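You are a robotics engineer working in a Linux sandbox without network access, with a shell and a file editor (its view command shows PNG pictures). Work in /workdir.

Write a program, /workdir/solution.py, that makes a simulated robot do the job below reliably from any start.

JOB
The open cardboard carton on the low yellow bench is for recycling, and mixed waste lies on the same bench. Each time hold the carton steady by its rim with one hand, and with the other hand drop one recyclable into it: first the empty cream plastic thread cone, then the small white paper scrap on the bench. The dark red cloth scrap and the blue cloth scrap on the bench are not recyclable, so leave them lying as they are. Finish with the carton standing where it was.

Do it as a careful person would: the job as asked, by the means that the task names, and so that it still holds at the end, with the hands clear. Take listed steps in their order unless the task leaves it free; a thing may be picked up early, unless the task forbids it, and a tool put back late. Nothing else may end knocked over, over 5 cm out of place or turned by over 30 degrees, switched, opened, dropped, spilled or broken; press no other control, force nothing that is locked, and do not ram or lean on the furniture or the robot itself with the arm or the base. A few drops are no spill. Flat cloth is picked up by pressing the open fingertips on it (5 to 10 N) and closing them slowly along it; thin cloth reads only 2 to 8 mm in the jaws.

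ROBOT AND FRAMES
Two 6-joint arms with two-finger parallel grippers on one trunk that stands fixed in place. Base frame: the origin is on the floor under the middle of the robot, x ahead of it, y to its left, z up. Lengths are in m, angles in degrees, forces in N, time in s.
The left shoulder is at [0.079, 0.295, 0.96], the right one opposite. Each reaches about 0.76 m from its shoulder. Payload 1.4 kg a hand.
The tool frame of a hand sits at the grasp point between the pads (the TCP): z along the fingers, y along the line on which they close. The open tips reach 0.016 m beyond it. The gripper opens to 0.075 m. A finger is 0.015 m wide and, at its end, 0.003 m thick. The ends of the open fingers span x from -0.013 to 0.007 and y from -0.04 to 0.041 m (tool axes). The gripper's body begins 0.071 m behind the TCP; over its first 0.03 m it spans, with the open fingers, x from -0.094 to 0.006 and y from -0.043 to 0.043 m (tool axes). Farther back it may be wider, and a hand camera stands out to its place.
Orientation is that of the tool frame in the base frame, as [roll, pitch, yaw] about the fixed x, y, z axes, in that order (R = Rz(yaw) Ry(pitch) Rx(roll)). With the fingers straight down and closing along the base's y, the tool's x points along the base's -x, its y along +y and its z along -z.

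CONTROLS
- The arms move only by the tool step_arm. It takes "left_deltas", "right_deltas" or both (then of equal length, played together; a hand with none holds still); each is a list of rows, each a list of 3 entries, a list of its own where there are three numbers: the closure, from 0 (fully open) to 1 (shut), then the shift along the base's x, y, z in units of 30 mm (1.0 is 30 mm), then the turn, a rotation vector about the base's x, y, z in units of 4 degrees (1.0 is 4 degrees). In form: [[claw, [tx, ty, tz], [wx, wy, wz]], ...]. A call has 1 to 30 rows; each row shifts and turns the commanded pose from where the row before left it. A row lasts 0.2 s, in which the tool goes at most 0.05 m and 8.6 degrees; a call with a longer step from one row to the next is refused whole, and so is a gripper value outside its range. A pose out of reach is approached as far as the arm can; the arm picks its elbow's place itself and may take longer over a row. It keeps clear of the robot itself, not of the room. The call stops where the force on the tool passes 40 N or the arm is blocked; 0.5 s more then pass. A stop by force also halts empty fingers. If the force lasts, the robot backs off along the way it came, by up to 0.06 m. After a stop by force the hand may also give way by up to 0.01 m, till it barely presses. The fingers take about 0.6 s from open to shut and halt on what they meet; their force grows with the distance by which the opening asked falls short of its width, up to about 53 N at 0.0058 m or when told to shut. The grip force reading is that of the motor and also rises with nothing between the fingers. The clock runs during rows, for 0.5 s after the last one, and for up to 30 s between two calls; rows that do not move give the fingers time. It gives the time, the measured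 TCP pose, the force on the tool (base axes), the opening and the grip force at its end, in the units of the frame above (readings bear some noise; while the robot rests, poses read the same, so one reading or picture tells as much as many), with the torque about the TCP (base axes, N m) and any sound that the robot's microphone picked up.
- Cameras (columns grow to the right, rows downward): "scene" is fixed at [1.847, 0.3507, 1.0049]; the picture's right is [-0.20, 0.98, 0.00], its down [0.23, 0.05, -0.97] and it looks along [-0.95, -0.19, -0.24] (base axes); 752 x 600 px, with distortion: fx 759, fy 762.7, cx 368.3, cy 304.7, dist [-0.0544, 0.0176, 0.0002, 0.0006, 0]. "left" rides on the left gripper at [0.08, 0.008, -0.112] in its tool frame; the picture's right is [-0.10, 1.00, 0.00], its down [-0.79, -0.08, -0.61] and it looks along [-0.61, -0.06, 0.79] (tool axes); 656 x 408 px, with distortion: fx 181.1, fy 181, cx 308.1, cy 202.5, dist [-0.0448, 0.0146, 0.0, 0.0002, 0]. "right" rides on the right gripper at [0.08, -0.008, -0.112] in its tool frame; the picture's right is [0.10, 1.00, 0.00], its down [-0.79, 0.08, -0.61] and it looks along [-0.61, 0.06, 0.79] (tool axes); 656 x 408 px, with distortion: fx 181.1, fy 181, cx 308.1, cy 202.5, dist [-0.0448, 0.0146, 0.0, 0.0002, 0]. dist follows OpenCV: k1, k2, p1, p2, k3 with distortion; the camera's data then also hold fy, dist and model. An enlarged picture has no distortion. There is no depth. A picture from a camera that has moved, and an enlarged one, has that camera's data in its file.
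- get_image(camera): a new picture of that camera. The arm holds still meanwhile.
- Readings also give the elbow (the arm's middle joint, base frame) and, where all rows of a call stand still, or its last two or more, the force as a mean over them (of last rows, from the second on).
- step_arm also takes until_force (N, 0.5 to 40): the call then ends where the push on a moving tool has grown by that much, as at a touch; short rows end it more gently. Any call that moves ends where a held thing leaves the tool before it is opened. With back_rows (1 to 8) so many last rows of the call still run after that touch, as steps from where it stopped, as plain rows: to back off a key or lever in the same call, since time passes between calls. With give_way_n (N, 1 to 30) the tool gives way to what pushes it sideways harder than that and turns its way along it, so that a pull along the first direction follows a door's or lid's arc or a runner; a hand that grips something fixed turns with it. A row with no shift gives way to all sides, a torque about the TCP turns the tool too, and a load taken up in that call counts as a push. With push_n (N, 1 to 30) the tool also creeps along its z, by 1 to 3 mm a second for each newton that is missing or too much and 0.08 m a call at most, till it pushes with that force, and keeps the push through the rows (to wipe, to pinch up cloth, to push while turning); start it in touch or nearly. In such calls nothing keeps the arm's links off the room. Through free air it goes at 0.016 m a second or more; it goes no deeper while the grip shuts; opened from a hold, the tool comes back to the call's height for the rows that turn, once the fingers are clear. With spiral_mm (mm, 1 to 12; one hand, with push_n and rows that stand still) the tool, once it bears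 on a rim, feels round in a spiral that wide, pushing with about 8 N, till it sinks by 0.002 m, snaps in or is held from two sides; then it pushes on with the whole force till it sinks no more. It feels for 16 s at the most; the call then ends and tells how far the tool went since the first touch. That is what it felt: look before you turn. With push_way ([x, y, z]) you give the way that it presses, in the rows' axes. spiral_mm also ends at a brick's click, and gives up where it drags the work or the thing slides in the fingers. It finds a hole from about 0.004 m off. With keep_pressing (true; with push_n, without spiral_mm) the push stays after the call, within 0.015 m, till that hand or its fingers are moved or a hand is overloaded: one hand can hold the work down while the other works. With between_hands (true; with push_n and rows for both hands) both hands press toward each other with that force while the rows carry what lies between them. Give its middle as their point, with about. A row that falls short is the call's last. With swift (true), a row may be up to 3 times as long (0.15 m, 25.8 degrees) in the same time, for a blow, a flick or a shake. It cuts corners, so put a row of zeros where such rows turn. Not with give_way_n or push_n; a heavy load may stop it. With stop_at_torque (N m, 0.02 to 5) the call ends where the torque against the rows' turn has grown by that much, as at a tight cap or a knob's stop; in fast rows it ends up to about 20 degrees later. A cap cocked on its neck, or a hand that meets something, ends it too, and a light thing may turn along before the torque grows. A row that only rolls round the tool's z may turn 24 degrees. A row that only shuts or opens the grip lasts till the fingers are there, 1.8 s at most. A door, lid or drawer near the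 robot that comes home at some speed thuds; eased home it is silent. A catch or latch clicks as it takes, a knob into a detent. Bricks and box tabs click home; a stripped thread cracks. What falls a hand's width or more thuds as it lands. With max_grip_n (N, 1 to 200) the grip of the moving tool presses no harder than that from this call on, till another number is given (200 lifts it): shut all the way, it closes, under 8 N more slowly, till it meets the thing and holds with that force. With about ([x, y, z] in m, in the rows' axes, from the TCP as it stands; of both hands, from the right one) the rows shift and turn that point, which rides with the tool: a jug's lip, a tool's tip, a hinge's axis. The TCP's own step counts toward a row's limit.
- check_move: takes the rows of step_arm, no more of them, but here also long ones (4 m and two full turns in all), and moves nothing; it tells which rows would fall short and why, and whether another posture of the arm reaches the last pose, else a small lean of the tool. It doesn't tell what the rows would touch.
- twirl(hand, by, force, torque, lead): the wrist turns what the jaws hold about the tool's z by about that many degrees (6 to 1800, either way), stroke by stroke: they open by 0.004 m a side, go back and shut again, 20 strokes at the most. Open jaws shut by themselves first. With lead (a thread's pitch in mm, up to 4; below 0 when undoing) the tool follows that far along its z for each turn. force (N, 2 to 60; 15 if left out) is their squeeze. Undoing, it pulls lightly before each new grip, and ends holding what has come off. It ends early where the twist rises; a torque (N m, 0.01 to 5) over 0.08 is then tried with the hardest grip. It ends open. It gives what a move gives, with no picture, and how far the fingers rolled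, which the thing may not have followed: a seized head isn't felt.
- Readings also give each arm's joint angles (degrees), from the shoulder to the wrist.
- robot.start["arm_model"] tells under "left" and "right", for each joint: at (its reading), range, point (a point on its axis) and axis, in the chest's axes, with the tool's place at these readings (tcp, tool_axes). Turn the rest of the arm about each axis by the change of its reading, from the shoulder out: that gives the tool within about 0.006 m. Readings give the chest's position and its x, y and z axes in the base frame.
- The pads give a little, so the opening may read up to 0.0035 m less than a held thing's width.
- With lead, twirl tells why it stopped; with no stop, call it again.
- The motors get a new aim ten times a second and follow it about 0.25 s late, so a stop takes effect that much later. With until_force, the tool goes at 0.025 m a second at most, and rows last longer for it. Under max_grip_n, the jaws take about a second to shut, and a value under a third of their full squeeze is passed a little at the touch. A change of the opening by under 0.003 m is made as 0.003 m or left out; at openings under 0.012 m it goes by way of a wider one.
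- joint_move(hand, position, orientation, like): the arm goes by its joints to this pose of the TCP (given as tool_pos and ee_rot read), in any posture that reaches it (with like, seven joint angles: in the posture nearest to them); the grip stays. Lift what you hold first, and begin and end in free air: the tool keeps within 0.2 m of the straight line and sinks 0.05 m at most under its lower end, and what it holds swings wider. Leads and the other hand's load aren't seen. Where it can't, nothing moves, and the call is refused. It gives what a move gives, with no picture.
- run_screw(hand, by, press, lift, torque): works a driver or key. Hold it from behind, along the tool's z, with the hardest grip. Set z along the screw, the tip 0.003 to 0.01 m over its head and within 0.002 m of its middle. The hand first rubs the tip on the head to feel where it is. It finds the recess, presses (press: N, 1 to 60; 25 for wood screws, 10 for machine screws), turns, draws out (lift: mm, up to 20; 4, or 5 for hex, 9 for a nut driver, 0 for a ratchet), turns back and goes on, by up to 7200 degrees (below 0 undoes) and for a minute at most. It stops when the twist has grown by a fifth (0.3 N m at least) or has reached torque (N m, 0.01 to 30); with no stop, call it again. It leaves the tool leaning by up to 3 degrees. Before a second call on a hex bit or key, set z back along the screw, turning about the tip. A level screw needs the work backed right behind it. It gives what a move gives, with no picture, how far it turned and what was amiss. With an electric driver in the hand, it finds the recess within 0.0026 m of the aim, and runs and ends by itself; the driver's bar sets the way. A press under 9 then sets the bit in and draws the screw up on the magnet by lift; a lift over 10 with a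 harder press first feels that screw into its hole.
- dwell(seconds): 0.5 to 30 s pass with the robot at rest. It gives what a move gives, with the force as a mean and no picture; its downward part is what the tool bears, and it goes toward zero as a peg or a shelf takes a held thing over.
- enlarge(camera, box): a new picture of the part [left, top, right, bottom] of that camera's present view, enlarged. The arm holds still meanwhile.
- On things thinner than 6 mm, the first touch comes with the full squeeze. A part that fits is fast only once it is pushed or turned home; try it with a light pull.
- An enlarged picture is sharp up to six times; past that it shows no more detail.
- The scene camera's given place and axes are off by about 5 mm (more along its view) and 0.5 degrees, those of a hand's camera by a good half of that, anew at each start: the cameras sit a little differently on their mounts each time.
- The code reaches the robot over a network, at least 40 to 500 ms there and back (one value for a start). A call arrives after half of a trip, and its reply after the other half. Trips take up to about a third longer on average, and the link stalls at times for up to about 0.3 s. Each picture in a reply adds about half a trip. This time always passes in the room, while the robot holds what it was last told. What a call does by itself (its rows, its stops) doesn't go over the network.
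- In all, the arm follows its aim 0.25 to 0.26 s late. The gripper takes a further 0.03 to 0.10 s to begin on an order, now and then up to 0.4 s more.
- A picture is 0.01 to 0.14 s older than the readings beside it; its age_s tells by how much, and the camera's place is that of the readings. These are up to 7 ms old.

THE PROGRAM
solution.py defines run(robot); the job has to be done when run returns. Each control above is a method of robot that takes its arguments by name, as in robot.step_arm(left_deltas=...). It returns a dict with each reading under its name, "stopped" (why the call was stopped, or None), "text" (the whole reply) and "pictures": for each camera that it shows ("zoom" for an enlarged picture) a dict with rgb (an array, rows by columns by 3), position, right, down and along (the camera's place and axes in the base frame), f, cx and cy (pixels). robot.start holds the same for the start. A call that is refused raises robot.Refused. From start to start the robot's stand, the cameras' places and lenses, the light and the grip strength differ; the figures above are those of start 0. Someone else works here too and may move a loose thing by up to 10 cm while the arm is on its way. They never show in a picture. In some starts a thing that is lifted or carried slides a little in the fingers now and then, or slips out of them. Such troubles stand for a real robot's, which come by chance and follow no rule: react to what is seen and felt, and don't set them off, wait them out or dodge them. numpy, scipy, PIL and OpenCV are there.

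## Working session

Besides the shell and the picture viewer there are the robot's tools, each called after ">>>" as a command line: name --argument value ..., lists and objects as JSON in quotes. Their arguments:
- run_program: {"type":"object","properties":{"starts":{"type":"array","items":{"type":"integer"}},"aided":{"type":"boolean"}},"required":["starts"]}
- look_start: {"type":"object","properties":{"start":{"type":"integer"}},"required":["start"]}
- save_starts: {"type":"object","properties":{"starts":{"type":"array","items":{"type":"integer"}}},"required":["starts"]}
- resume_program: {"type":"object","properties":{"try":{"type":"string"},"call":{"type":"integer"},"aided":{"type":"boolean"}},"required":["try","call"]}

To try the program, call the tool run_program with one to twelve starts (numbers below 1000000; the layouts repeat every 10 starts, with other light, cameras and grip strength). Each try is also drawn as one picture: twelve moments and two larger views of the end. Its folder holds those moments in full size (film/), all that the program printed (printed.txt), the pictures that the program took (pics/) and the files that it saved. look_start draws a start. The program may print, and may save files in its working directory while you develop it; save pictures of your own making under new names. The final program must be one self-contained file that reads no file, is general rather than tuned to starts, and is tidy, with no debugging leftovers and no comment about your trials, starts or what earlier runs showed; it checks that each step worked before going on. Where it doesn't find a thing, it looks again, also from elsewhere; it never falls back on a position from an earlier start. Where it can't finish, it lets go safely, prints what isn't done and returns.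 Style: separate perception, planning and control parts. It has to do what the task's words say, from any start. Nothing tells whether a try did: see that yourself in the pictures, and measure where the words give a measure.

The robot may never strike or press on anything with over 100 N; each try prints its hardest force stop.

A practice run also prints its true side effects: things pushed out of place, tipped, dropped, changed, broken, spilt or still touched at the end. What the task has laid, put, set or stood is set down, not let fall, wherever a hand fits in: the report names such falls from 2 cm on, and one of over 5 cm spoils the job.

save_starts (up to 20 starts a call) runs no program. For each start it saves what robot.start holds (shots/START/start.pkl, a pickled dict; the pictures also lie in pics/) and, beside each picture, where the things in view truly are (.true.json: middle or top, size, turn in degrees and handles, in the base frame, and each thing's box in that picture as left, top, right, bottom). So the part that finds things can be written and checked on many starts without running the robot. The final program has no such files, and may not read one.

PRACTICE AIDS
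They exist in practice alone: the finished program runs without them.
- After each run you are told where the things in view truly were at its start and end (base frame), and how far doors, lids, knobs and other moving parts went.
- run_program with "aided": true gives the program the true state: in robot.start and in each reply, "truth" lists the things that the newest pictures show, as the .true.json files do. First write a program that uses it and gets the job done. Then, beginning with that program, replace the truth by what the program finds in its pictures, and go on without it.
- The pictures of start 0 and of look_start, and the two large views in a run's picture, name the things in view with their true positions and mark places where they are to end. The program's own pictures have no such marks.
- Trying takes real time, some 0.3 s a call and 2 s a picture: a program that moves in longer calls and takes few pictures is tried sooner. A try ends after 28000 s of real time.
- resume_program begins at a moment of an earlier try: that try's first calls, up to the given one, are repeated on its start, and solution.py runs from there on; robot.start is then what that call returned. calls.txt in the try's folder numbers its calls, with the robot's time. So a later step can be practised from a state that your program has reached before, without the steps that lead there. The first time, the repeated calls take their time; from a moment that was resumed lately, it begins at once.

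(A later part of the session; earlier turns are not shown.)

```bash
cd /workdir; ls; ls dev; wc -l dev/p*.py; cat dev/build.sh; cat dev/p1_head.py dev/p2_carton.py
```

```text
dev
pics
runs
shots
solution.py
start0
view
build.sh
calib.py
core.py
crop.py
edit.py
ev.py
fault.py
lib.py
montage.py
p1_head.py
p2_carton.py
p3_things.py
p4_plan.py
p5_ctrl.py
p6_job.py
replay.py
summ.py
t1.py
t2.py
t3.py
t4.py
t5.py
t6.py
tail.py
tr.sh
  139 dev/p1_head.py
  272 dev/p2_carton.py
  178 dev/p3_things.py
  297 dev/p4_plan.py
  145 dev/p5_ctrl.py
  317 dev/p6_job.py
 1348 total
#!/bin/bash
cd /workdir; cat dev/p[1-9]_*.py > dev/core.py
if [ "$1" = final ]; then cp dev/core.py solution.py; else cat dev/core.py dev/tail.py $1 > solution.py; fi
python3 -c "import solution"
"""Drop a thread cone and a paper scrap into a carton that the other hand holds by its rim.

The hands' readings are some degrees and millimetres off. So every picture is first matched
with a model of the carton; that gives the hand's true turn and its place beside the carton.
Things are then located, and moves planned, in the carton's frame: origin under the middle
of its floor, x along it away from the short flap, y away from the long flap, z up.
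"""
import contextlib
import copy
import functools
import heapq
import itertools
from dataclasses import dataclass

import cv2
import numpy as np
from scipy.spatial.distance import cdist
from scipy.spatial.transform import Rotation

# Sizes of the things (m).
CARTON_LENGTH, CARTON_WIDTH, CARTON_HEIGHT, CARTON_WALL = 0.244, 0.136, 0.200, 0.004
FLAP_INSET, FLAP_GAP = 0.0025, 0.0025
LONG_FLAP_OUT, LONG_FLAP_DOWN = 0.066, 0.085
SHORT_FLAP_OUT, SHORT_FLAP_DOWN = 0.052, 0.034
CONE_HEIGHT, CONE_FOOT_RADIUS, CONE_TOP_RADIUS = 0.115, 0.028, 0.016
PAPER_SIZE, PAPER_HEIGHT = 0.032, 0.008
BENCH_HEIGHT, BENCH_LENGTH, BENCH_DEPTH = 0.40, 0.58, 0.28
RAIL_HEIGHT, RAIL_TUBE = 0.18, 0.025

# The hands (m, N).
JAW_SPAN, RIM_OPENING, RELEASE_SLACK = 0.075, 0.055, 0.022
FINGERTIPS = np.array([0.003, 0.0, 0.016])

CONE, PAPER, RIM = "thread cone", "paper scrap", "carton's rim"
GRIP_FORCE = {CONE: 10.0, PAPER: 5.0, RIM: 7.5}
GRIP_WIDTHS = {CONE: (0.026, 0.064), PAPER: (0.004, 0.05), RIM: (0.0015, 0.04)}
UP = np.array([0.0, 0.0, 1.0])


# ----------------------------------------------------------------------------- geometry

def turn(axis, degrees):
    return cv2.Rodrigues(np.radians(degrees) * np.eye(3)["xyz".index(axis)])[0]


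def unit(vectors):
    return vectors / np.maximum(np.linalg.norm(vectors, axis=-1, keepdims=True), 1e-12)


@dataclass
class Pose:
    """A frame: its origin, and its axes as the columns of a matrix."""
    origin: np.ndarray
    axes: np.ndarray

    def __matmul__(self, other):
        return Pose(self.place(other.origin), self.axes @ other.axes)

    def inverse(self):
        return Pose(-self.origin @ self.axes, self.axes.T)

    def place(self, points):
        return np.asarray(points) @ self.axes.T + self.origin

    def shifted(self, offset):
        return Pose(self.origin + offset, self.axes)

    def distance(self, other):
        return np.linalg.norm(other.origin - self.origin)

    def way_to(self, other):
        """The shift and the rotation vector (degrees) that lead to another pose."""
        return (other.origin - self.origin,
                Rotation.from_matrix(other.axes @ self.axes.T).as_rotvec(degrees=True))


@dataclass
class Area:
    """A level rectangle about the origin of a pose."""
    pose: Pose
    size: tuple

    def holds(self, points, margin=0.0):
        return (np.abs(self.pose.inverse().place(points)[..., :2]) < np.array(self.size) / 2 + margin).all(-1)


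CARTON_FLOOR = Area(Pose(np.zeros(3), np.eye(3)), (CARTON_LENGTH - 2 * CARTON_WALL, CARTON_WIDTH - 2 * CARTON_WALL))


def carton_walls(inset):
    """The four walls, that far inside the outer faces: a rim corner, the way along, the way down."""
    half_l, half_w = CARTON_LENGTH / 2 - inset, CARTON_WIDTH / 2 - inset
    corners = np.array([[-half_l, -half_w, CARTON_HEIGHT], [half_l, -half_w, CARTON_HEIGHT],
                        [half_l, half_w, CARTON_HEIGHT], [-half_l, half_w, CARTON_HEIGHT]])
    return np.array([[corner, following - corner, (inset - CARTON_HEIGHT) * UP]
                     for corner, following in zip(corners, np.roll(corners, -1, axis=0))])


def carton_flaps():
    """The upper faces of the two flaps that hang outward from the rim, given like the walls."""
    half_l, half_w = CARTON_LENGTH / 2, CARTON_WIDTH / 2
    return np.array([[[FLAP_INSET - half_l, -half_w - FLAP_GAP, CARTON_HEIGHT],
                      [2 * (half_l - FLAP_INSET), 0, 0], [0, -LONG_FLAP_OUT, -LONG_FLAP_DOWN]],
                     [[-half_l - FLAP_GAP, FLAP_INSET - half_w, CARTON_HEIGHT],
                      [0, 2 * (half_w - FLAP_INSET), 0], [-SHORT_FLAP_OUT, 0, -SHORT_FLAP_DOWN]]])


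def carton_panels():
    """The middle sheets of walls and flaps."""
    panels = np.concatenate([carton_walls(CARTON_WALL / 2), carton_flaps()])
    panels[:, 0, 2] -= CARTON_WALL / 2
    return panels


PANELS = carton_panels()


def finger_balls(opening):
    """Balls (x, y, z, radius; tool frame) that cover both fingers."""
    finger = np.array([[0.000, 0.002, 0.010, 0.006], [-0.008, 0.002, 0.008, 0.006],
                       [-0.002, 0.004, -0.005, 0.009], [-0.014, 0.003, -0.007, 0.008],
                       [-0.004, 0.008, -0.024, 0.012], [-0.025, 0.007, -0.027, 0.012]]
                      + [[x, 0.019, -0.052, 0.019] for x in (-0.011, -0.035, -0.06, -0.083)])
    finger[:, 1] += opening / 2
    return np.concatenate([finger, finger * [1, -1, 1, 1]])


PALM_BALLS = np.array([[x, y, -0.074, 0.023] for x in (-0.015, -0.045, -0.075) for y in (-0.023, 0.023)]
                      + [[-0.044, 0, z, 0.035] for z in (-0.10, -0.135, -0.17)])
CAMERA_BALLS = np.array([[0.01, 0, -0.117, 0.02], [0.045, 0, -0.117, 0.022], [0.08, 0, -0.12, 0.027]])


def hand_balls(opening):
    return np.concatenate([finger_balls(opening), PALM_BALLS, CAMERA_BALLS])


def place_balls(pose, balls):
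    return np.c_[pose.place(balls[:, :3]), balls[:, 3]]


# --------------------------------------------------------------------------- perception

class View:
    """A picture with its camera; `camera` has the axes right, down and along."""

    def __init__(self, picture, gains):
        axes = np.array([picture["right"], picture["down"], picture["along"]]).T
        self.camera = Pose(np.array(picture["position"], float), Rotation.from_matrix(axes).as_matrix())
        self.focal = np.array([picture["f"], picture.get("fy", picture["f"])], float)
        self.centre = np.array([picture["cx"], picture["cy"]], float)
        self.dist = np.array(picture.get("dist", np.zeros(5)), float)
        self.rgb = cv2.GaussianBlur(np.asarray(picture["rgb"], np.float32), (0, 0), 0.7) * gains
        self.log = np.log(self.rgb + 12.0)
        self.free = np.ones(self.rgb.shape[:2], np.float32)

    def seen_from(self, camera):
        view = copy.copy(self)
        view.camera = camera
        return view

    def project(self, points):
        local = (np.asarray(points) - self.camera.origin) @ self.camera.axes
        flat = np.clip(local[..., :2] / np.maximum(local[..., 2:], 1e-4), -4, 4)
        r2 = (flat ** 2).sum(-1, keepdims=True)
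        return flat * (1 + self.dist[0] * r2 + self.dist[1] * r2 ** 2) * self.focal + self.centre

    def shows(self, pixels):
        return pick(self.free, pixels) > 0.5

    def cover(self, balls):
        """Mark what lies behind these balls as hidden."""
        around = unit(np.array(list(itertools.product((-1.0, 0.0, 1.0), repeat=3))))
        for ball in balls:
            surface = ball[:3] + ball[3] * around
            if ((surface - self.camera.origin) @ self.camera.axes[:, 2]).min() > 0.02:
                cv2.fillConvexPoly(self.free, cv2.convexHull(self.project(surface).astype(np.int32)), 0.0)


def white_balance(picture):
    """Gains that make the commonest colour of a wide view, that of floor and walls, grey."""
    log_rgb = np.log(cv2.blur(np.asarray(picture["rgb"], np.float32), (5, 5)) + 2).reshape(-1, 3)
    tint = log_rgb - log_rgb.mean(1, keepdims=True)
    cast = np.median(tint, axis=0)
    cast = np.median(tint[np.abs(tint - cast).max(1) < 0.08], axis=0)
    return np.exp(-cast)


def pick(image, pixels):
    """An image's values at these pixels, interpolated; zero outside it."""
    flat = pixels.reshape(-1, 2).astype(np.float32)
    grid = np.pad(flat, ((0, 512 - len(flat) % 512), (0, 0))).reshape(-1, 512, 2)
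    values = cv2.remap(image, grid, None, cv2.INTER_LINEAR).reshape((-1,) + image.shape[2:])
    return values[:len(flat)].reshape(pixels.shape[:-1] + image.shape[2:])


def behind_carton(eye, points, margin=0.0):
    """Which points the carton hides from the eye (carton frame)."""
    rays = points - eye
    hidden = np.zeros(rays.shape[:-1], bool)
    for corner, *sides in PANELS:
        normal = np.cross(*sides)
        share = (corner - eye) @ normal / (rays @ normal + 1e-12)
        hit = eye + share[..., None] * rays - corner
        inside = (share > 0) & (share < 1)
        for side in sides:
            length = np.linalg.norm(side)
            inside &= np.abs(hit @ side / length - length / 2) < length / 2 + margin
        hidden |= inside
    return hidden


def carton_lines():
    """The carton's edges: start, way, and for the rim's two edges the side that faces off the rim."""
    plain = np.zeros(3)
    for inset, sign in ((0, 1), (CARTON_WALL, -1)):
        for corner, along, down in carton_walls(inset):
            yield corner, along, sign * unit(np.cross(along, UP))
            yield corner + down, along, plain
            yield corner, down, plain
    for corner, along, down in carton_flaps():
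        yield corner + down, along, plain
        yield corner, down, plain
        yield corner + along, down, plain


@functools.cache
def carton_edges(spacing):
    """Points along those edges, with each one's direction and side."""
    samples = []
    for start, way, side in carton_lines():
        count = max(3, round(np.linalg.norm(way) / spacing))
        samples += [(start + way * (i + 0.5) / count, unit(way), side) for i in range(count)]
    return np.swapaxes(samples, 0, 1)


@dataclass
class CartonFit:
    """Where one camera has the carton, and how far that camera is turned from its reading.

    `state` holds the carton's x, y, z and heading, then the camera's turn as a rotation vector.
    `quality` is the share of the carton's edges that the picture has, `closeness` how well they match.
    """
    state: np.ndarray
    quality: float = 0.0
    closeness: float = 0.0

    @property
    def carton(self):
        return Pose(self.state[:3].copy(), turn("z", self.state[3]))

    @property
    def skew(self):
        return Rotation.from_rotvec(self.state[4:], degrees=True).as_matrix()

    def truly(self, read, pivot=None):
        """The carton-frame pose of something that is read at this base-frame pose."""
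        pivot = read.origin if pivot is None else pivot
        return self.carton.inverse() @ Pose(pivot - self.skew @ pivot, self.skew) @ read

    def as_read(self, pose):
        """The base-frame reading that the tool has at this carton-frame pose."""
        placed = self.carton @ pose
        return Pose(placed.origin, self.skew.T @ placed.axes)


def find_edges(view, pixels, normals, darker, reach):
    """Along each normal: the offset to the likeliest edge, and whether there is one.

    `darker` is 1 where the picture should darken along the normal, -1 against it, 0 if unknown.
    """
    offsets = np.arange(-reach - 1.5, reach + 1.6, 0.5)
    line = pixels[:, None] + offsets[:, None] * normals[:, None]
    tangents = normals[:, None, ::-1] * [1, -1]
    profile = np.mean([pick(view.log, line + side * tangents) for side in (-1.5, 0, 1.5)], axis=0)
    rise = profile[:, 2:] - profile[:, :-2]
    slope = np.linalg.norm(rise, axis=-1)
    middle, offsets = slope[:, 1:-1], offsets[2:-2]
    peaks = (middle >= slope[:, 2:]) & (middle > slope[:, :-2]) & (middle > 0.03)
    merit = peaks * np.sqrt(np.minimum(middle, 0.25)) * np.exp(-(offsets / reach) ** 2)
    merit[rise[:, 1:-1, 0] * darker[:, None] > 0] *= 0.5
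    return offsets[merit.argmax(1)], merit.max(1) > 0


GOOD_FIT, FAIR_FIT = 0.74, 0.6
WIDE_REACHES, NARROW_REACHES = (12, 9, 7, 5, 4, 3, 3, 3), (5, 4, 3, 3, 3)


def refine_carton(view, pivot, guess, prior, spread, reaches=WIDE_REACHES):
    """Pull the carton's edges onto the picture's, from `guess`, keeping near `prior`."""
    points, ways, sides = carton_edges(0.007)
    steps = np.array([1e-4] * 3 + [1e-2] * 4)

    def placed(state):
        return view.seen_from(CartonFit(state).truly(view.camera, pivot))

    state = guess.copy()
    for reach in reaches:
        local = placed(state)
        pixels = local.project(points)
        seen = view.shows(pixels) & ~behind_carton(local.camera.origin, points)
        if seen.sum() < 30:
            return CartonFit(state)
        normals = unit(local.project(points + 1e-3 * ways) - pixels)[seen, ::-1] * [1, -1]
        pixels = pixels[seen]
        darker = np.sign(((local.project(points + 1e-3 * sides)[seen] - pixels) * normals).sum(1))
        offsets, found = find_edges(view, pixels, normals, darker, reach)
        slopes = np.stack([((placed(state + nudge).project(points[seen]) - pixels) * normals).sum(1)
                           for nudge in np.diag(steps)], axis=1) / steps
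        change = np.zeros(7)
        for _ in range(4):
            weights = 0.1 * found / (1 + ((offsets - slopes @ change) / (0.35 * reach)) ** 2)
            change = np.linalg.solve(slopes.T * weights @ slopes + np.diag(spread ** -2.0),
                                     slopes.T @ (weights * offsets) + (prior - state) / spread ** 2)
        state += change
    slack = 0.7 + 0.002 * view.focal[0] / np.linalg.norm(points[seen] - local.camera.origin, axis=1)
    misses = np.where(found, np.abs(offsets - slopes @ change) / slack, np.inf)
    return CartonFit(state, np.mean(misses < 1), np.mean(np.exp(-2 * misses ** 2)))


def track_carton(view, pivot, last, spread):
    """Find the carton near where it last was: from scattered guesses, then from closer ones round the best."""
    scatter = np.random.default_rng(0)
    fits = [refine_carton(view, pivot, last, last, spread, reaches) for reaches in (WIDE_REACHES, NARROW_REACHES)]
    best = CartonFit(last)
    for count, width, reaches in ((40, 1.2, WIDE_REACHES), (12, 0.6, WIDE_REACHES), (12, 0.3, NARROW_REACHES)):
        guesses = best.state + width * spread * scatter.normal(size=(count, len(last)))
        fits += [refine_carton(view, pivot, guess, last, spread, reaches) for guess in guesses]
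        best = max(fits, key=lambda fit: fit.closeness - 0.004 * (((fit.state - last) / spread) ** 2).sum())
    return best


def is_cardboard(log_rgb):
    red_over_green = log_rgb[..., 0] - log_rgb[..., 1]
    green_over_blue = log_rgb[..., 1] - log_rgb[..., 2]
    return (red_over_green > 0.07) & (green_over_blue > 0.06) & (red_over_green > 0.3 * green_over_blue)


def cardboard_share(view):
    """How much of the carton's mouth, as placed in this view, has the colour of cardboard."""
    xs = np.linspace(-0.45, 0.1, 8) * CARTON_LENGTH
    ys = np.linspace(-0.4, 0.4, 6) * CARTON_WIDTH
    pixels = view.project([(x, y, CARTON_HEIGHT) for x in xs for y in ys])
    seen = view.shows(pixels)
    return is_cardboard(pick(view.log, pixels))[seen].mean() if seen.sum() > 8 else 0.0


def edge_nearness(view, sectors):
    """For each direction of edge, a map that is high on such edges, the more so the less clutter is near."""
    gx, gy = (cv2.Sobel(view.log, cv2.CV_32F, *order) for order in ((1, 0), (0, 1)))
    edges = cv2.Canny((gx * 400).astype(np.int16), (gy * 400).astype(np.int16), 50, 130, L2gradient=True) > 0
    direction = np.arctan2(2 * (gx * gy).sum(-1), (gx ** 2 - gy ** 2).sum(-1)) / 2 + np.pi / 2
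    maps = []
    for sector in range(sectors):
        aligned = np.abs(np.sin(direction - sector * np.pi / sectors)) < np.sin(0.9 * np.pi / sectors)
        distance = cv2.distanceTransform((~(edges & aligned)).astype(np.uint8), cv2.DIST_L2, 3)
        nearness = np.exp(-distance / 5)
        maps.append(np.where(view.free > 0, nearness - 0.7 * cv2.blur(nearness, (41, 41)), 0.1))
    return np.pad(maps, ((0, 0), (1, 1), (1, 1)), constant_values=0.05)


def search_carton(view, pivot, skew, spread):
    """Find the carton with no guess of its place; `skew` is the camera's turn as far as it is known."""
    view_in_base = view.seen_from(CartonFit(np.r_[0, 0, 0, 0, skew]).truly(view.camera, pivot))
    grid = np.mgrid[0.15:0.9:0.012, -0.5:0.5:0.012].reshape(2, -1).T
    spots = np.c_[grid, np.full(len(grid), BENCH_HEIGHT)]
    cardboard = cv2.blur(is_cardboard(view.log) * view.free, (61, 61))
    spots = spots[pick(cardboard, view_in_base.project(spots + CARTON_HEIGHT * UP)) > 0.15]
    if not len(spots):
        return None
    sectors = 12
    nearness = edge_nearness(view, sectors)
    points, ways, _ = carton_edges(0.03)
    upper = (points[:, 2] > CARTON_HEIGHT - LONG_FLAP_DOWN - 0.001) & (np.abs(ways[:, 2]) < 0.99)
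    guesses = []
    for heading in range(-180, 180, 6):
        axes = turn("z", heading)
        placed = spots[:, None] + points[upper] @ axes.T
        pixels = view_in_base.project(placed)
        run = view_in_base.project(placed + 1e-3 * ways[upper] @ axes.T) - pixels
        sector = np.round(np.arctan2(run[..., 1], run[..., 0]) * sectors / np.pi).astype(int) % sectors
        cells = np.clip(np.round(pixels).astype(int) + 1, 0, np.array(nearness.shape[:0:-1]) - 1)
        scores = nearness[sector, cells[..., 1], cells[..., 0]].mean(1)
        guesses += [(scores[i], np.r_[spots[i], heading, skew]) for i in np.argsort(-scores)[:3]]
    guesses.sort(key=lambda guess: -guess[0])
    fits = [refine_carton(view, pivot, state, state, spread) for _, state in guesses[:12]]
    fits = [fit for fit in fits
            if fit.quality >= GOOD_FIT and cardboard_share(view.seen_from(fit.truly(view.camera, pivot))) > 0.5]
    return max(fits, key=lambda fit: fit.closeness, default=None)


def mount_offset(views):
    """How far a hand's camera sits from its stated place, from the outline of the open fingers.

    The views have their cameras in the tool frame.
    """
    outline = np.array([[-0.036, 0.0375, -0.026], [-0.022, 0.0375, -0.005], [-0.004, 0.0375, 0.014],
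                        [0.005, 0.0395, 0.0165], [0.005, 0.0425, 0.012], [0.005, 0.048, -0.008],
                        [0.005, 0.055, -0.029], [0.005, 0.0605, -0.043]])
    shares = np.linspace(0.1, 0.9, 5)[:, None, None]
    offsets = np.mgrid[-12:13, -8:9, -12:13].reshape(3, -1).T * 0.001
    score = -0.15 * len(views) * ((offsets / 0.004) ** 2).sum(1)
    for side in (1, -1):
        corners = outline * [1, side, 1]
        points = corners[:-1] + shares * np.diff(corners, axis=0)
        outward = side * unit(np.diff(views[0].project(corners), axis=0))[:, ::-1] * [1, -1]
        pixels = views[0].project(points - offsets[:, None, None])
        for view in views:
            bright = view.log.max(-1)
            contrast = pick(bright, pixels + 1.5 * outward) - pick(bright, pixels - 1.5 * outward)
            score += np.clip(contrast, -0.2, 1.0).sum((1, 2))
    return offsets[score.argmax()]
```

```bash
cd /workdir; cat dev/p3_things.py
```

```text
class TopView:
    """An area and a border round it, redrawn from straight above as if all lay at one height."""

    def __init__(self, view, area, height, cell=0.0015):
        xs, ys = (np.arange(-side / 2 - 0.03, side / 2 + 0.03, cell) for side in area.size)
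        self.points = area.pose.place(np.stack(np.broadcast_arrays(xs[:, None], ys, 0.0), axis=-1))
        self.points[..., 2] = height
        pixels = view.project(self.points)
        self.cell = cell
        self.log = np.log(pick(view.rgb, pixels) + 3)
        self.seen = view.shows(pixels) & ~behind_carton(view.camera.origin, self.points, 0.003)
        if area is CARTON_FLOOR:
            self.seen &= area.holds(self.points)
        else:
            self.seen &= ~CARTON_FLOOR.holds(self.points, CARTON_WALL)
        self.within = self.seen & area.holds(self.points, 0.005)

    def blobs(self, mask, smallest, largest):
        """The connected parts of a mask whose areas (square metres) lie in a range."""
        mask = cv2.morphologyEx((mask & self.seen).astype(np.uint8), cv2.MORPH_OPEN, np.ones((3, 3)))
        count, labels, stats, _ = cv2.connectedComponentsWithStats(mask)
        blobs = [labels == i for i in range(1, count)
                 if smallest < stats[i, cv2.CC_STAT_AREA] * self.cell ** 2 < largest]
        return [blob for blob in blobs if self.within[blob].mean() > 0.5]

    def around(self, blob):
        distance = self.cell * cv2.distanceTransform((~blob).astype(np.uint8), cv2.DIST_L2, 3)
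        return self.seen & (distance > 0.004) & (distance < 0.012)


def yellowness(log_rgb):
    return (log_rgb[..., 0] + log_rgb[..., 1]) / 2 - log_rgb[..., 2]


def find_bench(views):
    """The pose of the bench's top: the rectangle of its size that holds the most yellow."""
    cell, span = 0.004, 1.2
    votes = 0
    for view in views:
        top = TopView(view, Area(CARTON_FLOOR.pose, (span, span)), 0.0, cell)
        votes = votes + top.seen * np.where(yellowness(top.log) > 0.25, 1.0, -0.5)
    middle = len(votes) / 2
    fits = []
    for heading in np.arange(-90.0, 90.0):
        warp = cv2.getRotationMatrix2D((middle, middle), -heading, 1)
        share = cv2.blur(cv2.warpAffine(votes, warp, votes.shape),
                         (round(BENCH_LENGTH / cell), round(BENCH_DEPTH / cell)), borderType=cv2.BORDER_CONSTANT)
        centre = (np.array(np.unravel_index(share.argmax(), share.shape)) - middle) * cell
        fits.append((share.max(), heading, centre))
    share, heading, centre = max(fits, key=lambda fit: fit[0])
    if share < 0.3:
        return None
    return Pose(turn("z", heading) @ np.r_[centre, 0], turn("z", heading))


@dataclass
class Thing:
    """A loose thing. A cone's pose is at its foot, z along its axis; a scrap's is under its middle."""
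    name: str
    pose: Pose

    @property
    def upright(self):
        return self.pose.axes[2, 2] > 0.9

    @property
    def middle(self):
        return self.pose.place([0, 0, (CONE_HEIGHT if self.name == CONE else PAPER_HEIGHT) / 2])

    @property
    def balls(self):
        if self.name == CONE:
            heights = np.linspace(0.018, CONE_HEIGHT - 0.01, 6)
            return place_balls(self.pose, np.array([[0, 0, z, cone_radius(z) + 0.002] for z in heights]))
        corners = itertools.product((-0.01, 0.01), repeat=2)
        return place_balls(self.pose, np.array([[x, y, 0.002, 0.01] for x, y in corners]))


def cone_radius(height):
    return CONE_FOOT_RADIUS + (CONE_TOP_RADIUS - CONE_FOOT_RADIUS) * height / CONE_HEIGHT


def find_standing_cone(view, area):
    """A standing cone shows a pale ring round a dark hole at the height of its top."""
    top = TopView(view, area, CONE_HEIGHT)
    blue = np.ascontiguousarray(top.log[..., 2])
    angles = np.radians(np.arange(0, 360, 20))

    def circle(radius):
        shifts = np.c_[np.cos(angles), np.sin(angles)] * radius / top.cell
        return np.array([cv2.warpAffine(blue, np.c_[np.eye(2), shift], blue.shape[::-1],
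                                        borderMode=cv2.BORDER_REPLICATE) for shift in shifts])

    ring = np.maximum(circle(CONE_TOP_RADIUS - 0.0005), circle(CONE_TOP_RADIUS - 0.002))
    over_hole = np.percentile(ring - circle(CONE_TOP_RADIUS - 0.008), 15, axis=0)
    over_outside = np.percentile(ring - circle(CONE_TOP_RADIUS + 0.005), 25, axis=0)
    score = np.sqrt(np.maximum(over_hole, 0) * np.maximum(over_outside, 0)) * top.within
    best = np.unravel_index(score.argmax(), score.shape)
    if score[best] < 0.25:
        return None
    near = (score > 0.8 * score[best]) & (np.linalg.norm(top.points - top.points[best], axis=-1) < 0.01)
    return Thing(CONE, Pose(top.points[near].mean(0) * [1, 1, 0], np.eye(3)))


def find_lying_cone(view, area):
    """A fallen cone shows as a tapering outline that is paler than the ground on both sides."""
    middle_radius = cone_radius(CONE_HEIGHT / 2)
    top = TopView(view, area, middle_radius, cell=0.003)
    if top.within.sum() < 200:
        return None
    ground = max(np.percentile(yellowness(top.log)[top.within], 70), 0.2)
    log_rgb = np.log(cv2.GaussianBlur(view.rgb, (0, 0), 0.8) + 3)
    lit = log_rgb[..., 2] > np.median(top.log[top.within][:, 2]) - 0.6
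    pale = (np.clip(1 - yellowness(log_rgb) / ground, -0.2, 0.6) * lit).astype(np.float32)
    spots = top.points[top.within & (cv2.blur(pick(pale, view.project(top.points)), (7, 7)) > 0.25)]
    if not len(spots):
        return None
    stations = np.linspace(-0.42, 0.42, 7) * CONE_HEIGHT
    radii = cone_radius(stations + CONE_HEIGHT / 2)[:, None]
    dip = np.degrees(np.arctan((CONE_FOOT_RADIUS - CONE_TOP_RADIUS) / CONE_HEIGHT))

    def step(inside, outside):
        pixels = view.project([inside, outside])
        seen = view.shows(pixels).all(0) & ~behind_carton(view.camera.origin, np.array([inside, outside])).any(0)
        return np.where(seen, np.minimum(pick(pale, pixels[0]) - pick(pale, pixels[1]), 0.4), 0.08)

    best_score, best = 0.19, None
    for heading in range(0, 360, 6):
        axes = turn("z", heading) @ turn("y", 90 + dip)
        axis = axes[:, 2]
        line = spots[:, None] + stations[:, None] * axis
        across = unit(np.cross(axis, line - view.camera.origin))
        flanks = [step(line + side * across * (radii - 0.005), line + side * across * (radii + 0.004)).mean(1)
                  for side in (1, -1)]
        ends = [step(spots + end * axis * (CONE_HEIGHT / 2 - 0.012), spots + end * axis * (CONE_HEIGHT / 2 + 0.02))
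                for end in (1, -1)]
        score = 0.3 * np.min(flanks, axis=0) + 0.5 * np.mean(flanks, axis=0) + 0.2 * np.mean(ends, axis=0)
        if score.max() > best_score:
            best_score = score.max()
            best = Thing(CONE, Pose(spots[score.argmax()] - axis * CONE_HEIGHT / 2, axes))
    return best


def find_paper(view, area):
    """The paper is a small colourless patch, no darker than the yellow or brown ground round it."""
    top = TopView(view, area, PAPER_HEIGHT / 2)
    yellow = yellowness(top.log)
    found = []
    for blob in top.blobs(yellow < 0.16, 0.35 * PAPER_SIZE ** 2, 2.2 * PAPER_SIZE ** 2):
        around = top.around(blob)
        ground = around & (yellow > 0.16)
        if ground.sum() < max(0.6 * around.sum(), 40):
            continue
        lightness = (np.median(top.log[blob], axis=0) - np.median(top.log[ground], axis=0))[:2].mean()
        centre, sides, heading = cv2.minAreaRect(top.points[blob][:, :2].astype(np.float32))
        if lightness > -0.1 and max(sides) < 1.8 * PAPER_SIZE and np.median(yellow[blob]) < 0.1:
            found.append((lightness, Thing(PAPER, Pose(np.r_[centre, 0], turn("z", heading)))))
    return max(found, key=lambda pair: pair[0])[1] if found else None


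def find_cloths(view, area):
    """The cloth scraps are small patches, darker than the ground round them and not yellow."""
    top = TopView(view, area, PAPER_HEIGHT / 2)
    cloths = []
    for blob in top.blobs(top.log[..., 1] - top.log[..., 2] < 0.15, 0.0004, 0.003):
        around = top.around(blob)
        compact = np.ptp(top.points[blob], axis=0).max() < 0.07
        if compact and around.any() and np.median(top.log[blob][:, 1]) < np.median(top.log[around][:, 1]) - 0.2:
            cloths.append(Thing("cloth", Pose(top.points[blob].mean(0) * [1, 1, 0], np.eye(3))))
    return cloths


def find_thing(name, view, area):
    if name == PAPER:
        return find_paper(view, area)
    return find_standing_cone(view, area) or find_lying_cone(view, area)
```

```bash
cd /workdir; cat dev/p4_plan.py
```

```text
# ----------------------------------------------------------------------------- planning

class Setback(Exception):
    """A step that did not work; the message says why."""


class Arm:
    """Kinematics of one arm, in the base frame."""

    ELBOW, LEAST_BEND, LIMIT_MARGIN = 2, 22.0, 4.0

    def __init__(self, start, side):
        model = start["arm_model"][side]
        chest = Pose(np.array(start["chest position"]), np.array(start["chest axes"]).T)
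        self.real = np.linalg.norm(model["axis"], axis=1) > 0.5
        self.rest = np.radians(model["at"])[self.real]
        limits = np.array(model["range"])[self.real] + [self.LIMIT_MARGIN, -self.LIMIT_MARGIN]
        self.limits = np.radians(limits).T
        self.points = chest.place(model["point"])[self.real]
        self.axes = unit(np.array(model["axis"]) @ chest.axes.T)[self.real]
        tool_axes = Rotation.from_matrix(np.array(model["tool_axes"]).T).as_matrix()
        self.tool = chest @ Pose(np.array(model["tcp"]), tool_axes)

    def forward(self, joints):
        """The tool's pose, and each joint's point and axis."""
        link = Pose(np.zeros(3), np.eye(3))
        points, axes = [], []
        for point, axis, angle in zip(self.points, self.axes, joints - self.rest):
            points.append(link.place(point))
            axes.append(link.axes @ axis)
            spin = cv2.Rodrigues(axis * angle)[0]
            link = link @ Pose(point - spin @ point, spin)
        return link @ self.tool, np.array(points), np.array(axes)

    def solve(self, target, joints, least_bend=LEAST_BEND):
        """Joints near the given ones that reach a pose with the elbow still bent, or None."""
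        for _ in range(20):
            tool, points, axes = self.forward(joints)
            error = np.r_[target.origin - tool.origin, 0.3 * cv2.Rodrigues(target.axes @ tool.axes.T)[0][:, 0]]
            if np.linalg.norm(error) < 5e-4:
                return joints if joints[self.ELBOW] > np.radians(least_bend) else None
            slopes = np.r_[np.cross(axes, tool.origin - points).T, 0.3 * axes.T]
            change = np.linalg.solve(slopes.T @ slopes + 1e-4 * np.eye(len(joints)), slopes.T @ error)
            joints = np.clip(joints + change * 0.35 / max(0.35, np.abs(change).max()), *self.limits)
        return None

    def balls(self, joints):
        """Balls along the forearm and the wrist."""
        elbow, wrist, motor, neck = self.forward(joints)[1][self.ELBOW:]
        centres = np.r_[np.linspace(elbow, wrist, 6), [motor, neck]]
        return np.c_[centres, [0.04] * 5 + [0.047, 0.04, 0.037]]


def tool_axes(heading, tilt, lean=0.0):
    """Fingers down, then tilted ahead, leant sideways and turned to a heading (degrees)."""
    return turn("z", heading) @ turn("x", lean) @ turn("y", -tilt) @ np.diag([-1.0, 1.0, -1.0])


def backed_off(pose, distance):
    return pose.shifted(-distance * pose.axes[:, 2])


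def panel_distance(points, panels):
    offsets = points[..., None, :] - panels[:, 0]
    for sides in (panels[:, 1], panels[:, 2]):
        shares = np.clip((offsets * sides).sum(-1) / (sides ** 2).sum(-1), 0, 1)
        offsets = offsets - shares[..., None] * sides
    return np.linalg.norm(offsets, axis=-1).min(-1)


def bench_panels(bench):
    """The posts and bars of the rails at the bench's ends, and beyond them the limits of free space."""
    near = -BENCH_DEPTH / 2 - 0.01
    frame = [(near, -2 * near, RAIL_HEIGHT - RAIL_TUBE, RAIL_TUBE),
             (near, RAIL_TUBE + 0.01, 0, RAIL_HEIGHT), (-near, -RAIL_TUBE - 0.01, 0, RAIL_HEIGHT)]
    sheets = [(beyond, *part) for beyond in (0, RAIL_TUBE) for part in frame] + [(0.05, -0.5, 1.0, 0, 2 * RAIL_HEIGHT)]
    return np.array([[bench.place([x, end * (BENCH_LENGTH / 2 + beyond), 0]) * [1, 1, 0] + z * UP,
                      depth * bench.axes[:, 0], height * UP]
                     for end in (1, -1) for beyond, x, depth, z, height in sheets])


@dataclass
class Option:
    """A pose for a hand, its opening there, the pose it comes from, and how awkward it is."""
    pose: Pose
    opening: float
    entry: Pose
    cost: float

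    def shifted(self, offset):
        return Option(self.pose.shifted(offset), self.opening, self.entry.shifted(offset), self.cost)

    @property
    def halfway(self):
        return Pose((self.pose.origin + self.entry.origin) / 2, self.pose.axes)


class Planner:
    """Chooses poses and routes for one hand, in the carton's frame."""

    LEAST_GAP, WIDEST_SWING = 0.003, 125

    def __init__(self, arm, joints, fit, bench, obstacles):
        self.arm, self.joints, self.fit, self.obstacles = arm, joints, fit, obstacles
        self.panels = np.concatenate([PANELS, bench_panels(bench)])
        self.from_base = fit.carton.inverse()
        self.shoulder = self.from_base.place(arm.points[0])

    def bearing(self, point):
        way = point - self.shoulder
        return np.degrees(np.arctan2(way[1], way[0]))

    def gaps(self, centres, radii):
        """How far each of these balls is from the nearest obstacle."""
        to_balls = (cdist(centres.reshape(-1, 3), self.obstacles[:, :3]) - self.obstacles[:, 3]).min(1)
        return np.minimum(panel_distance(centres, self.panels), to_balls.reshape(centres.shape[:-1])) - radii

    def hand_gaps(self, poses, balls):
        centres = np.array([pose.place(balls[:, :3]) for pose in poses])
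        camera_heights = np.array([pose.place(CAMERA_BALLS[-1, :3])[2] for pose in poses]) - CAMERA_BALLS[-1, 3]
        return np.minimum(self.gaps(centres, balls[:, 3]).min(1), camera_heights)

    def link_gap(self, joints):
        links = place_balls(self.from_base, self.arm.balls(joints))
        return self.gaps(links[:, :3], links[:, 3]).min()

    def reaches(self, poses, least_bend=Arm.LEAST_BEND):
        """Whether the arm can pass through these poses with its links clear."""
        joints = self.joints
        least = min(0.0, self.link_gap(joints) - 0.002)
        for pose in poses:
            joints = self.arm.solve(self.fit.as_read(pose), joints, least_bend)
            if joints is None or self.link_gap(joints) < least:
                return False
        return True

    @staticmethod
    def crowding(gaps):
        return 10 * np.exp(-np.maximum(gaps, -0.02) / 0.008)

    def ranked(self, options, balls_for):
        """The options that are clear of everything, from the best mix of ease and room to spare on."""
        balls_for = functools.cache(balls_for)
        waiting = []
        for number, option in enumerate(sorted(options, key=lambda option: option.cost)):
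            while waiting and waiting[0][0] <= option.cost:
                yield heapq.heappop(waiting)[-1]
            gap = self.hand_gaps([option.entry, option.halfway, option.pose], balls_for(option.opening)).min()
            if gap > self.LEAST_GAP:
                heapq.heappush(waiting, (option.cost + self.crowding(gap), number, option))
        yield from (entry[-1] for entry in sorted(waiting))

    def choose(self, options, balls_for, purpose):
        for option in self.ranked(options, balls_for):
            if self.reaches([option.pose, option.entry]):
                return option
        raise Setback(f"there is no clear pose within reach to {purpose}")

    def viewpoint(self, point):
        options = []
        for tilt, back, rise in itertools.product(range(0, 45, 5), (0, 0.03, 0.06), (0, 0.05)):
            ahead = self.from_base.axes[:, 0]
            pose = Pose(point - back * ahead + rise * UP, self.from_base.axes @ tool_axes(0, tilt))
            options.append(Option(pose, JAW_SPAN, pose, tilt / 15 + back / 0.04 + rise / 0.05))
        return self.choose(options, hand_balls, "look at the bench").pose

    def rim_hold(self):
        """Astride the top of the long wall on this arm's side, toward the end that is nearer."""
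        end, side = np.sign(self.shoulder[:2])
        depth = 0.018
        thickness = CARTON_WALL
        if side < 0:
            thickness += FLAP_GAP + depth * LONG_FLAP_OUT / LONG_FLAP_DOWN
        across = side * (CARTON_WIDTH / 2 - CARTON_WALL + thickness / 2)
        options = []
        for from_end, tilt in itertools.product((0.036, 0.045, 0.06, 0.08), range(0, 45, 5)):
            axes = tool_axes(0 if end < 0 else 180, tilt)
            tips = np.array([end * (CARTON_LENGTH / 2 - from_end), across, CARTON_HEIGHT - depth])
            pose = Pose(tips - axes @ FINGERTIPS, axes)
            options.append(Option(pose, RIM_OPENING, pose.shifted(0.05 * UP), abs(tilt - 25) / 20 + from_end / 0.02))
        return self.choose(options, hand_balls, "hold the rim")

    def grasp(self, thing):
        if thing.name == PAPER:
            options = self.paper_grasps(thing)
        elif thing.upright:
            options = self.standing_cone_grasps(thing)
        else:
            options = self.lying_cone_grasps(thing)
        return self.choose(options, hand_balls, f"take the {thing.name}")

    def swing(self, heading, point):
        """How far a heading is from the way in which the arm points at that place."""
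        return abs((heading - self.bearing(point) + 180) % 360 - 180)

    def standing_cone_grasps(self, cone):
        bearing = self.bearing(cone.pose.origin)
        for swing, tilt, lean, below_top, opening in itertools.product(
                range(-90, 91, 15), range(10, 62, 7), (0, -5, 5, -12, 12), (0.035, 0.027, 0.018), (0.07, 0.06, 0.052)):
            axes = tool_axes(bearing + swing, tilt, lean)
            pose = Pose(cone.pose.origin + (CONE_HEIGHT - below_top) * UP + 0.002 * axes[:, 0], axes)
            play = opening - 2 * cone_radius(CONE_HEIGHT - below_top - FINGERTIPS[2])
            cost = (abs(swing) / 120 + ((tilt - 31) / 14) ** 2 + abs(lean) / 6 + (0.035 - below_top) / 0.01
                    + 0.025 / play)
            yield Option(pose, opening, backed_off(pose, 0.025).shifted(0.06 * UP), cost)

    def lying_cone_grasps(self, cone):
        along = np.degrees(np.arctan2(*cone.pose.axes[1::-1, 2]))
        for flip, askew, tilt, lean, (share, opening) in itertools.product(
                (0, 180), (0, -12, 12, -25, 25), range(-50, 51, 10), range(-30, 31, 10),
                ((0.5, 0.075), (0.5, 0.065), (0.35, 0.07), (0.7, 0.06))):
            heading = along + flip + askew
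            axes = tool_axes(heading, tilt, lean)
            pose = Pose(cone.pose.place([0, 0, share * CONE_HEIGHT]) + 0.003 * axes[:, 0], axes)
            lowest = pose.place([FINGERTIPS + [0, side * opening / 2, 0] for side in (1, -1)])[:, 2].min()
            pose = pose.shifted(max(0, 0.006 - lowest) * UP)
            swing = self.swing(heading, pose.origin)
            cost = (swing / 90 + (askew / 12) ** 2 + abs(tilt) / 50 + (lean / 15) ** 2 + abs(share - 0.5) / 0.2
                    + (0.075 - opening) / 0.02)
            if swing < self.WIDEST_SWING:
                yield Option(pose, opening, backed_off(pose, 0.07), cost)

    def paper_grasps(self, paper):
        square = np.degrees(np.arctan2(*paper.pose.axes[1::-1, 0]))
        for askew, tilt, lean, opening in itertools.product(
                range(0, 360, 10), range(-45, 60, 6), (0, -5, 5), (0.06, 0.05)):
            axes = tool_axes(square + askew, tilt, lean)
            pose = Pose(paper.pose.origin - axes @ FINGERTIPS, axes)
            swing = self.swing(square + askew, pose.origin)
            cost = (swing / 120 + abs((askew + 45) % 90 - 45) / 40 + abs(tilt - 15) / 30 + abs(lean) / 3
                    + (0.06 - opening) / 0.015)
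            if swing < self.WIDEST_SWING:
                yield Option(pose, opening, backed_off(pose, 0.06), cost)

    def release(self, opening, load, contents):
        """Over a free part of the carton's floor, with the load (balls in the tool frame) as far in as it goes."""
        options = []
        for x, y, swing, tilt, height in itertools.product(
                np.arange(-0.06, 0.09, 0.02), np.arange(-0.03, 0.04, 0.015), range(-50, 51, 25), range(7, 65, 8),
                (-0.02, 0.0, 0.025, 0.05, 0.08)):
            point = np.array([x, y, CARTON_HEIGHT + height])
            pose = Pose(point, tool_axes(self.bearing(point) + swing, tilt))
            carried = pose.place(load[:, :3])
            middle, lowest = carried.mean(0), (carried[:, 2] - load[:, 3]).min()
            if not CARTON_FLOOR.holds(middle, -0.028) or lowest > CARTON_HEIGHT + 0.03:
                continue
            well_in = lowest < CARTON_HEIGHT - 0.005 and CARTON_FLOOR.holds(carried, -0.012 - load[:, 3:]).all()
            over_others = sum(np.exp(-(np.linalg.norm((thing.middle - middle)[:2]) / 0.025) ** 2) for thing in contents)
            cost = (height / 0.06 + abs(y) / 0.06 + abs(x) / 0.2 + (swing / 50) ** 2 + (tilt / 70) ** 2
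                    + 2.5 * over_others + 3 * (not well_in))
            options.append(Option(pose, opening, pose.shifted((CARTON_HEIGHT + 0.03 - lowest) * UP), cost))
        balls = np.concatenate([hand_balls(min(opening + RELEASE_SLACK, JAW_SPAN)), load])
        return self.choose(options, lambda _: balls, "let go over the carton")

    def detours(self, start, goal):
        """Ways from start to goal that rise, cross and sink, some with a step aside at either end."""
        inward = unit((self.shoulder - (start.origin + goal.origin) / 2) * [1, 1, 0])
        asides = [np.zeros(3)] + [0.03 * turn("z", angle) @ inward for angle in (0, 90, -90)]
        firsts, lasts = ([end.shifted(aside) for aside in asides] + [backed_off(end, 0.05)] for end in (start, goal))
        higher = max(start.origin[2], goal.origin[2])
        heights = {higher, higher + 0.02} | {max(higher, CARTON_HEIGHT + over) for over in (0.05, 0.11, 0.18)}
        for height, first, last in itertools.product(sorted(heights), firsts, lasts):
            up, over = (pose.shifted((height - pose.origin[2]) * UP) for pose in (first, last))
            yield [up, over, goal]
            yield [Pose(up.origin, goal.axes), over, goal]
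            yield [first, up, over, last, goal]

    def route(self, start, goal, balls):
        """Poses to pass on the way from start to goal, going over whatever lies between."""
        straight = between([start, goal], 0.015, 6.0)
        if self.hand_gaps(straight, balls).min() > 0.025 and self.reaches(straight[::2], least_bend=10):
            return [goal]
        least = min(self.LEAST_GAP, self.hand_gaps([start], balls)[0] - 0.002)
        rated = []
        for stops in [[goal], *self.detours(start, goal)]:
            poses = between([start] + stops, 0.015, 6.0)
            gaps = self.hand_gaps(poses, balls)
            if gaps.min() > least:
                rated.append(((0.5 + self.crowding(gaps)).sum(), stops, poses))
        for _, stops, poses in sorted(rated, key=lambda entry: entry[0]):
            if self.reaches(poses[::2], least_bend=10):
                return stops
        raise Setback("there is no clear way for the hand")


def between(stops, longest_shift, widest_turn):
    """Poses in even steps through the stops, leaving out the first."""
    poses = []
    for start, end in zip(stops, stops[1:]):
        shift, spin = start.way_to(end)
        count = int(np.ceil(max(np.linalg.norm(shift) / longest_shift, np.linalg.norm(spin) / widest_turn) - 1e-6))
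        shares = np.arange(1, count + 1)[:, None] / max(count, 1)
        poses += [Pose(start.origin + share * shift, cv2.Rodrigues(np.radians(share * spin))[0] @ start.axes)
                  for share in shares]
    return poses or [stops[-1]]
```

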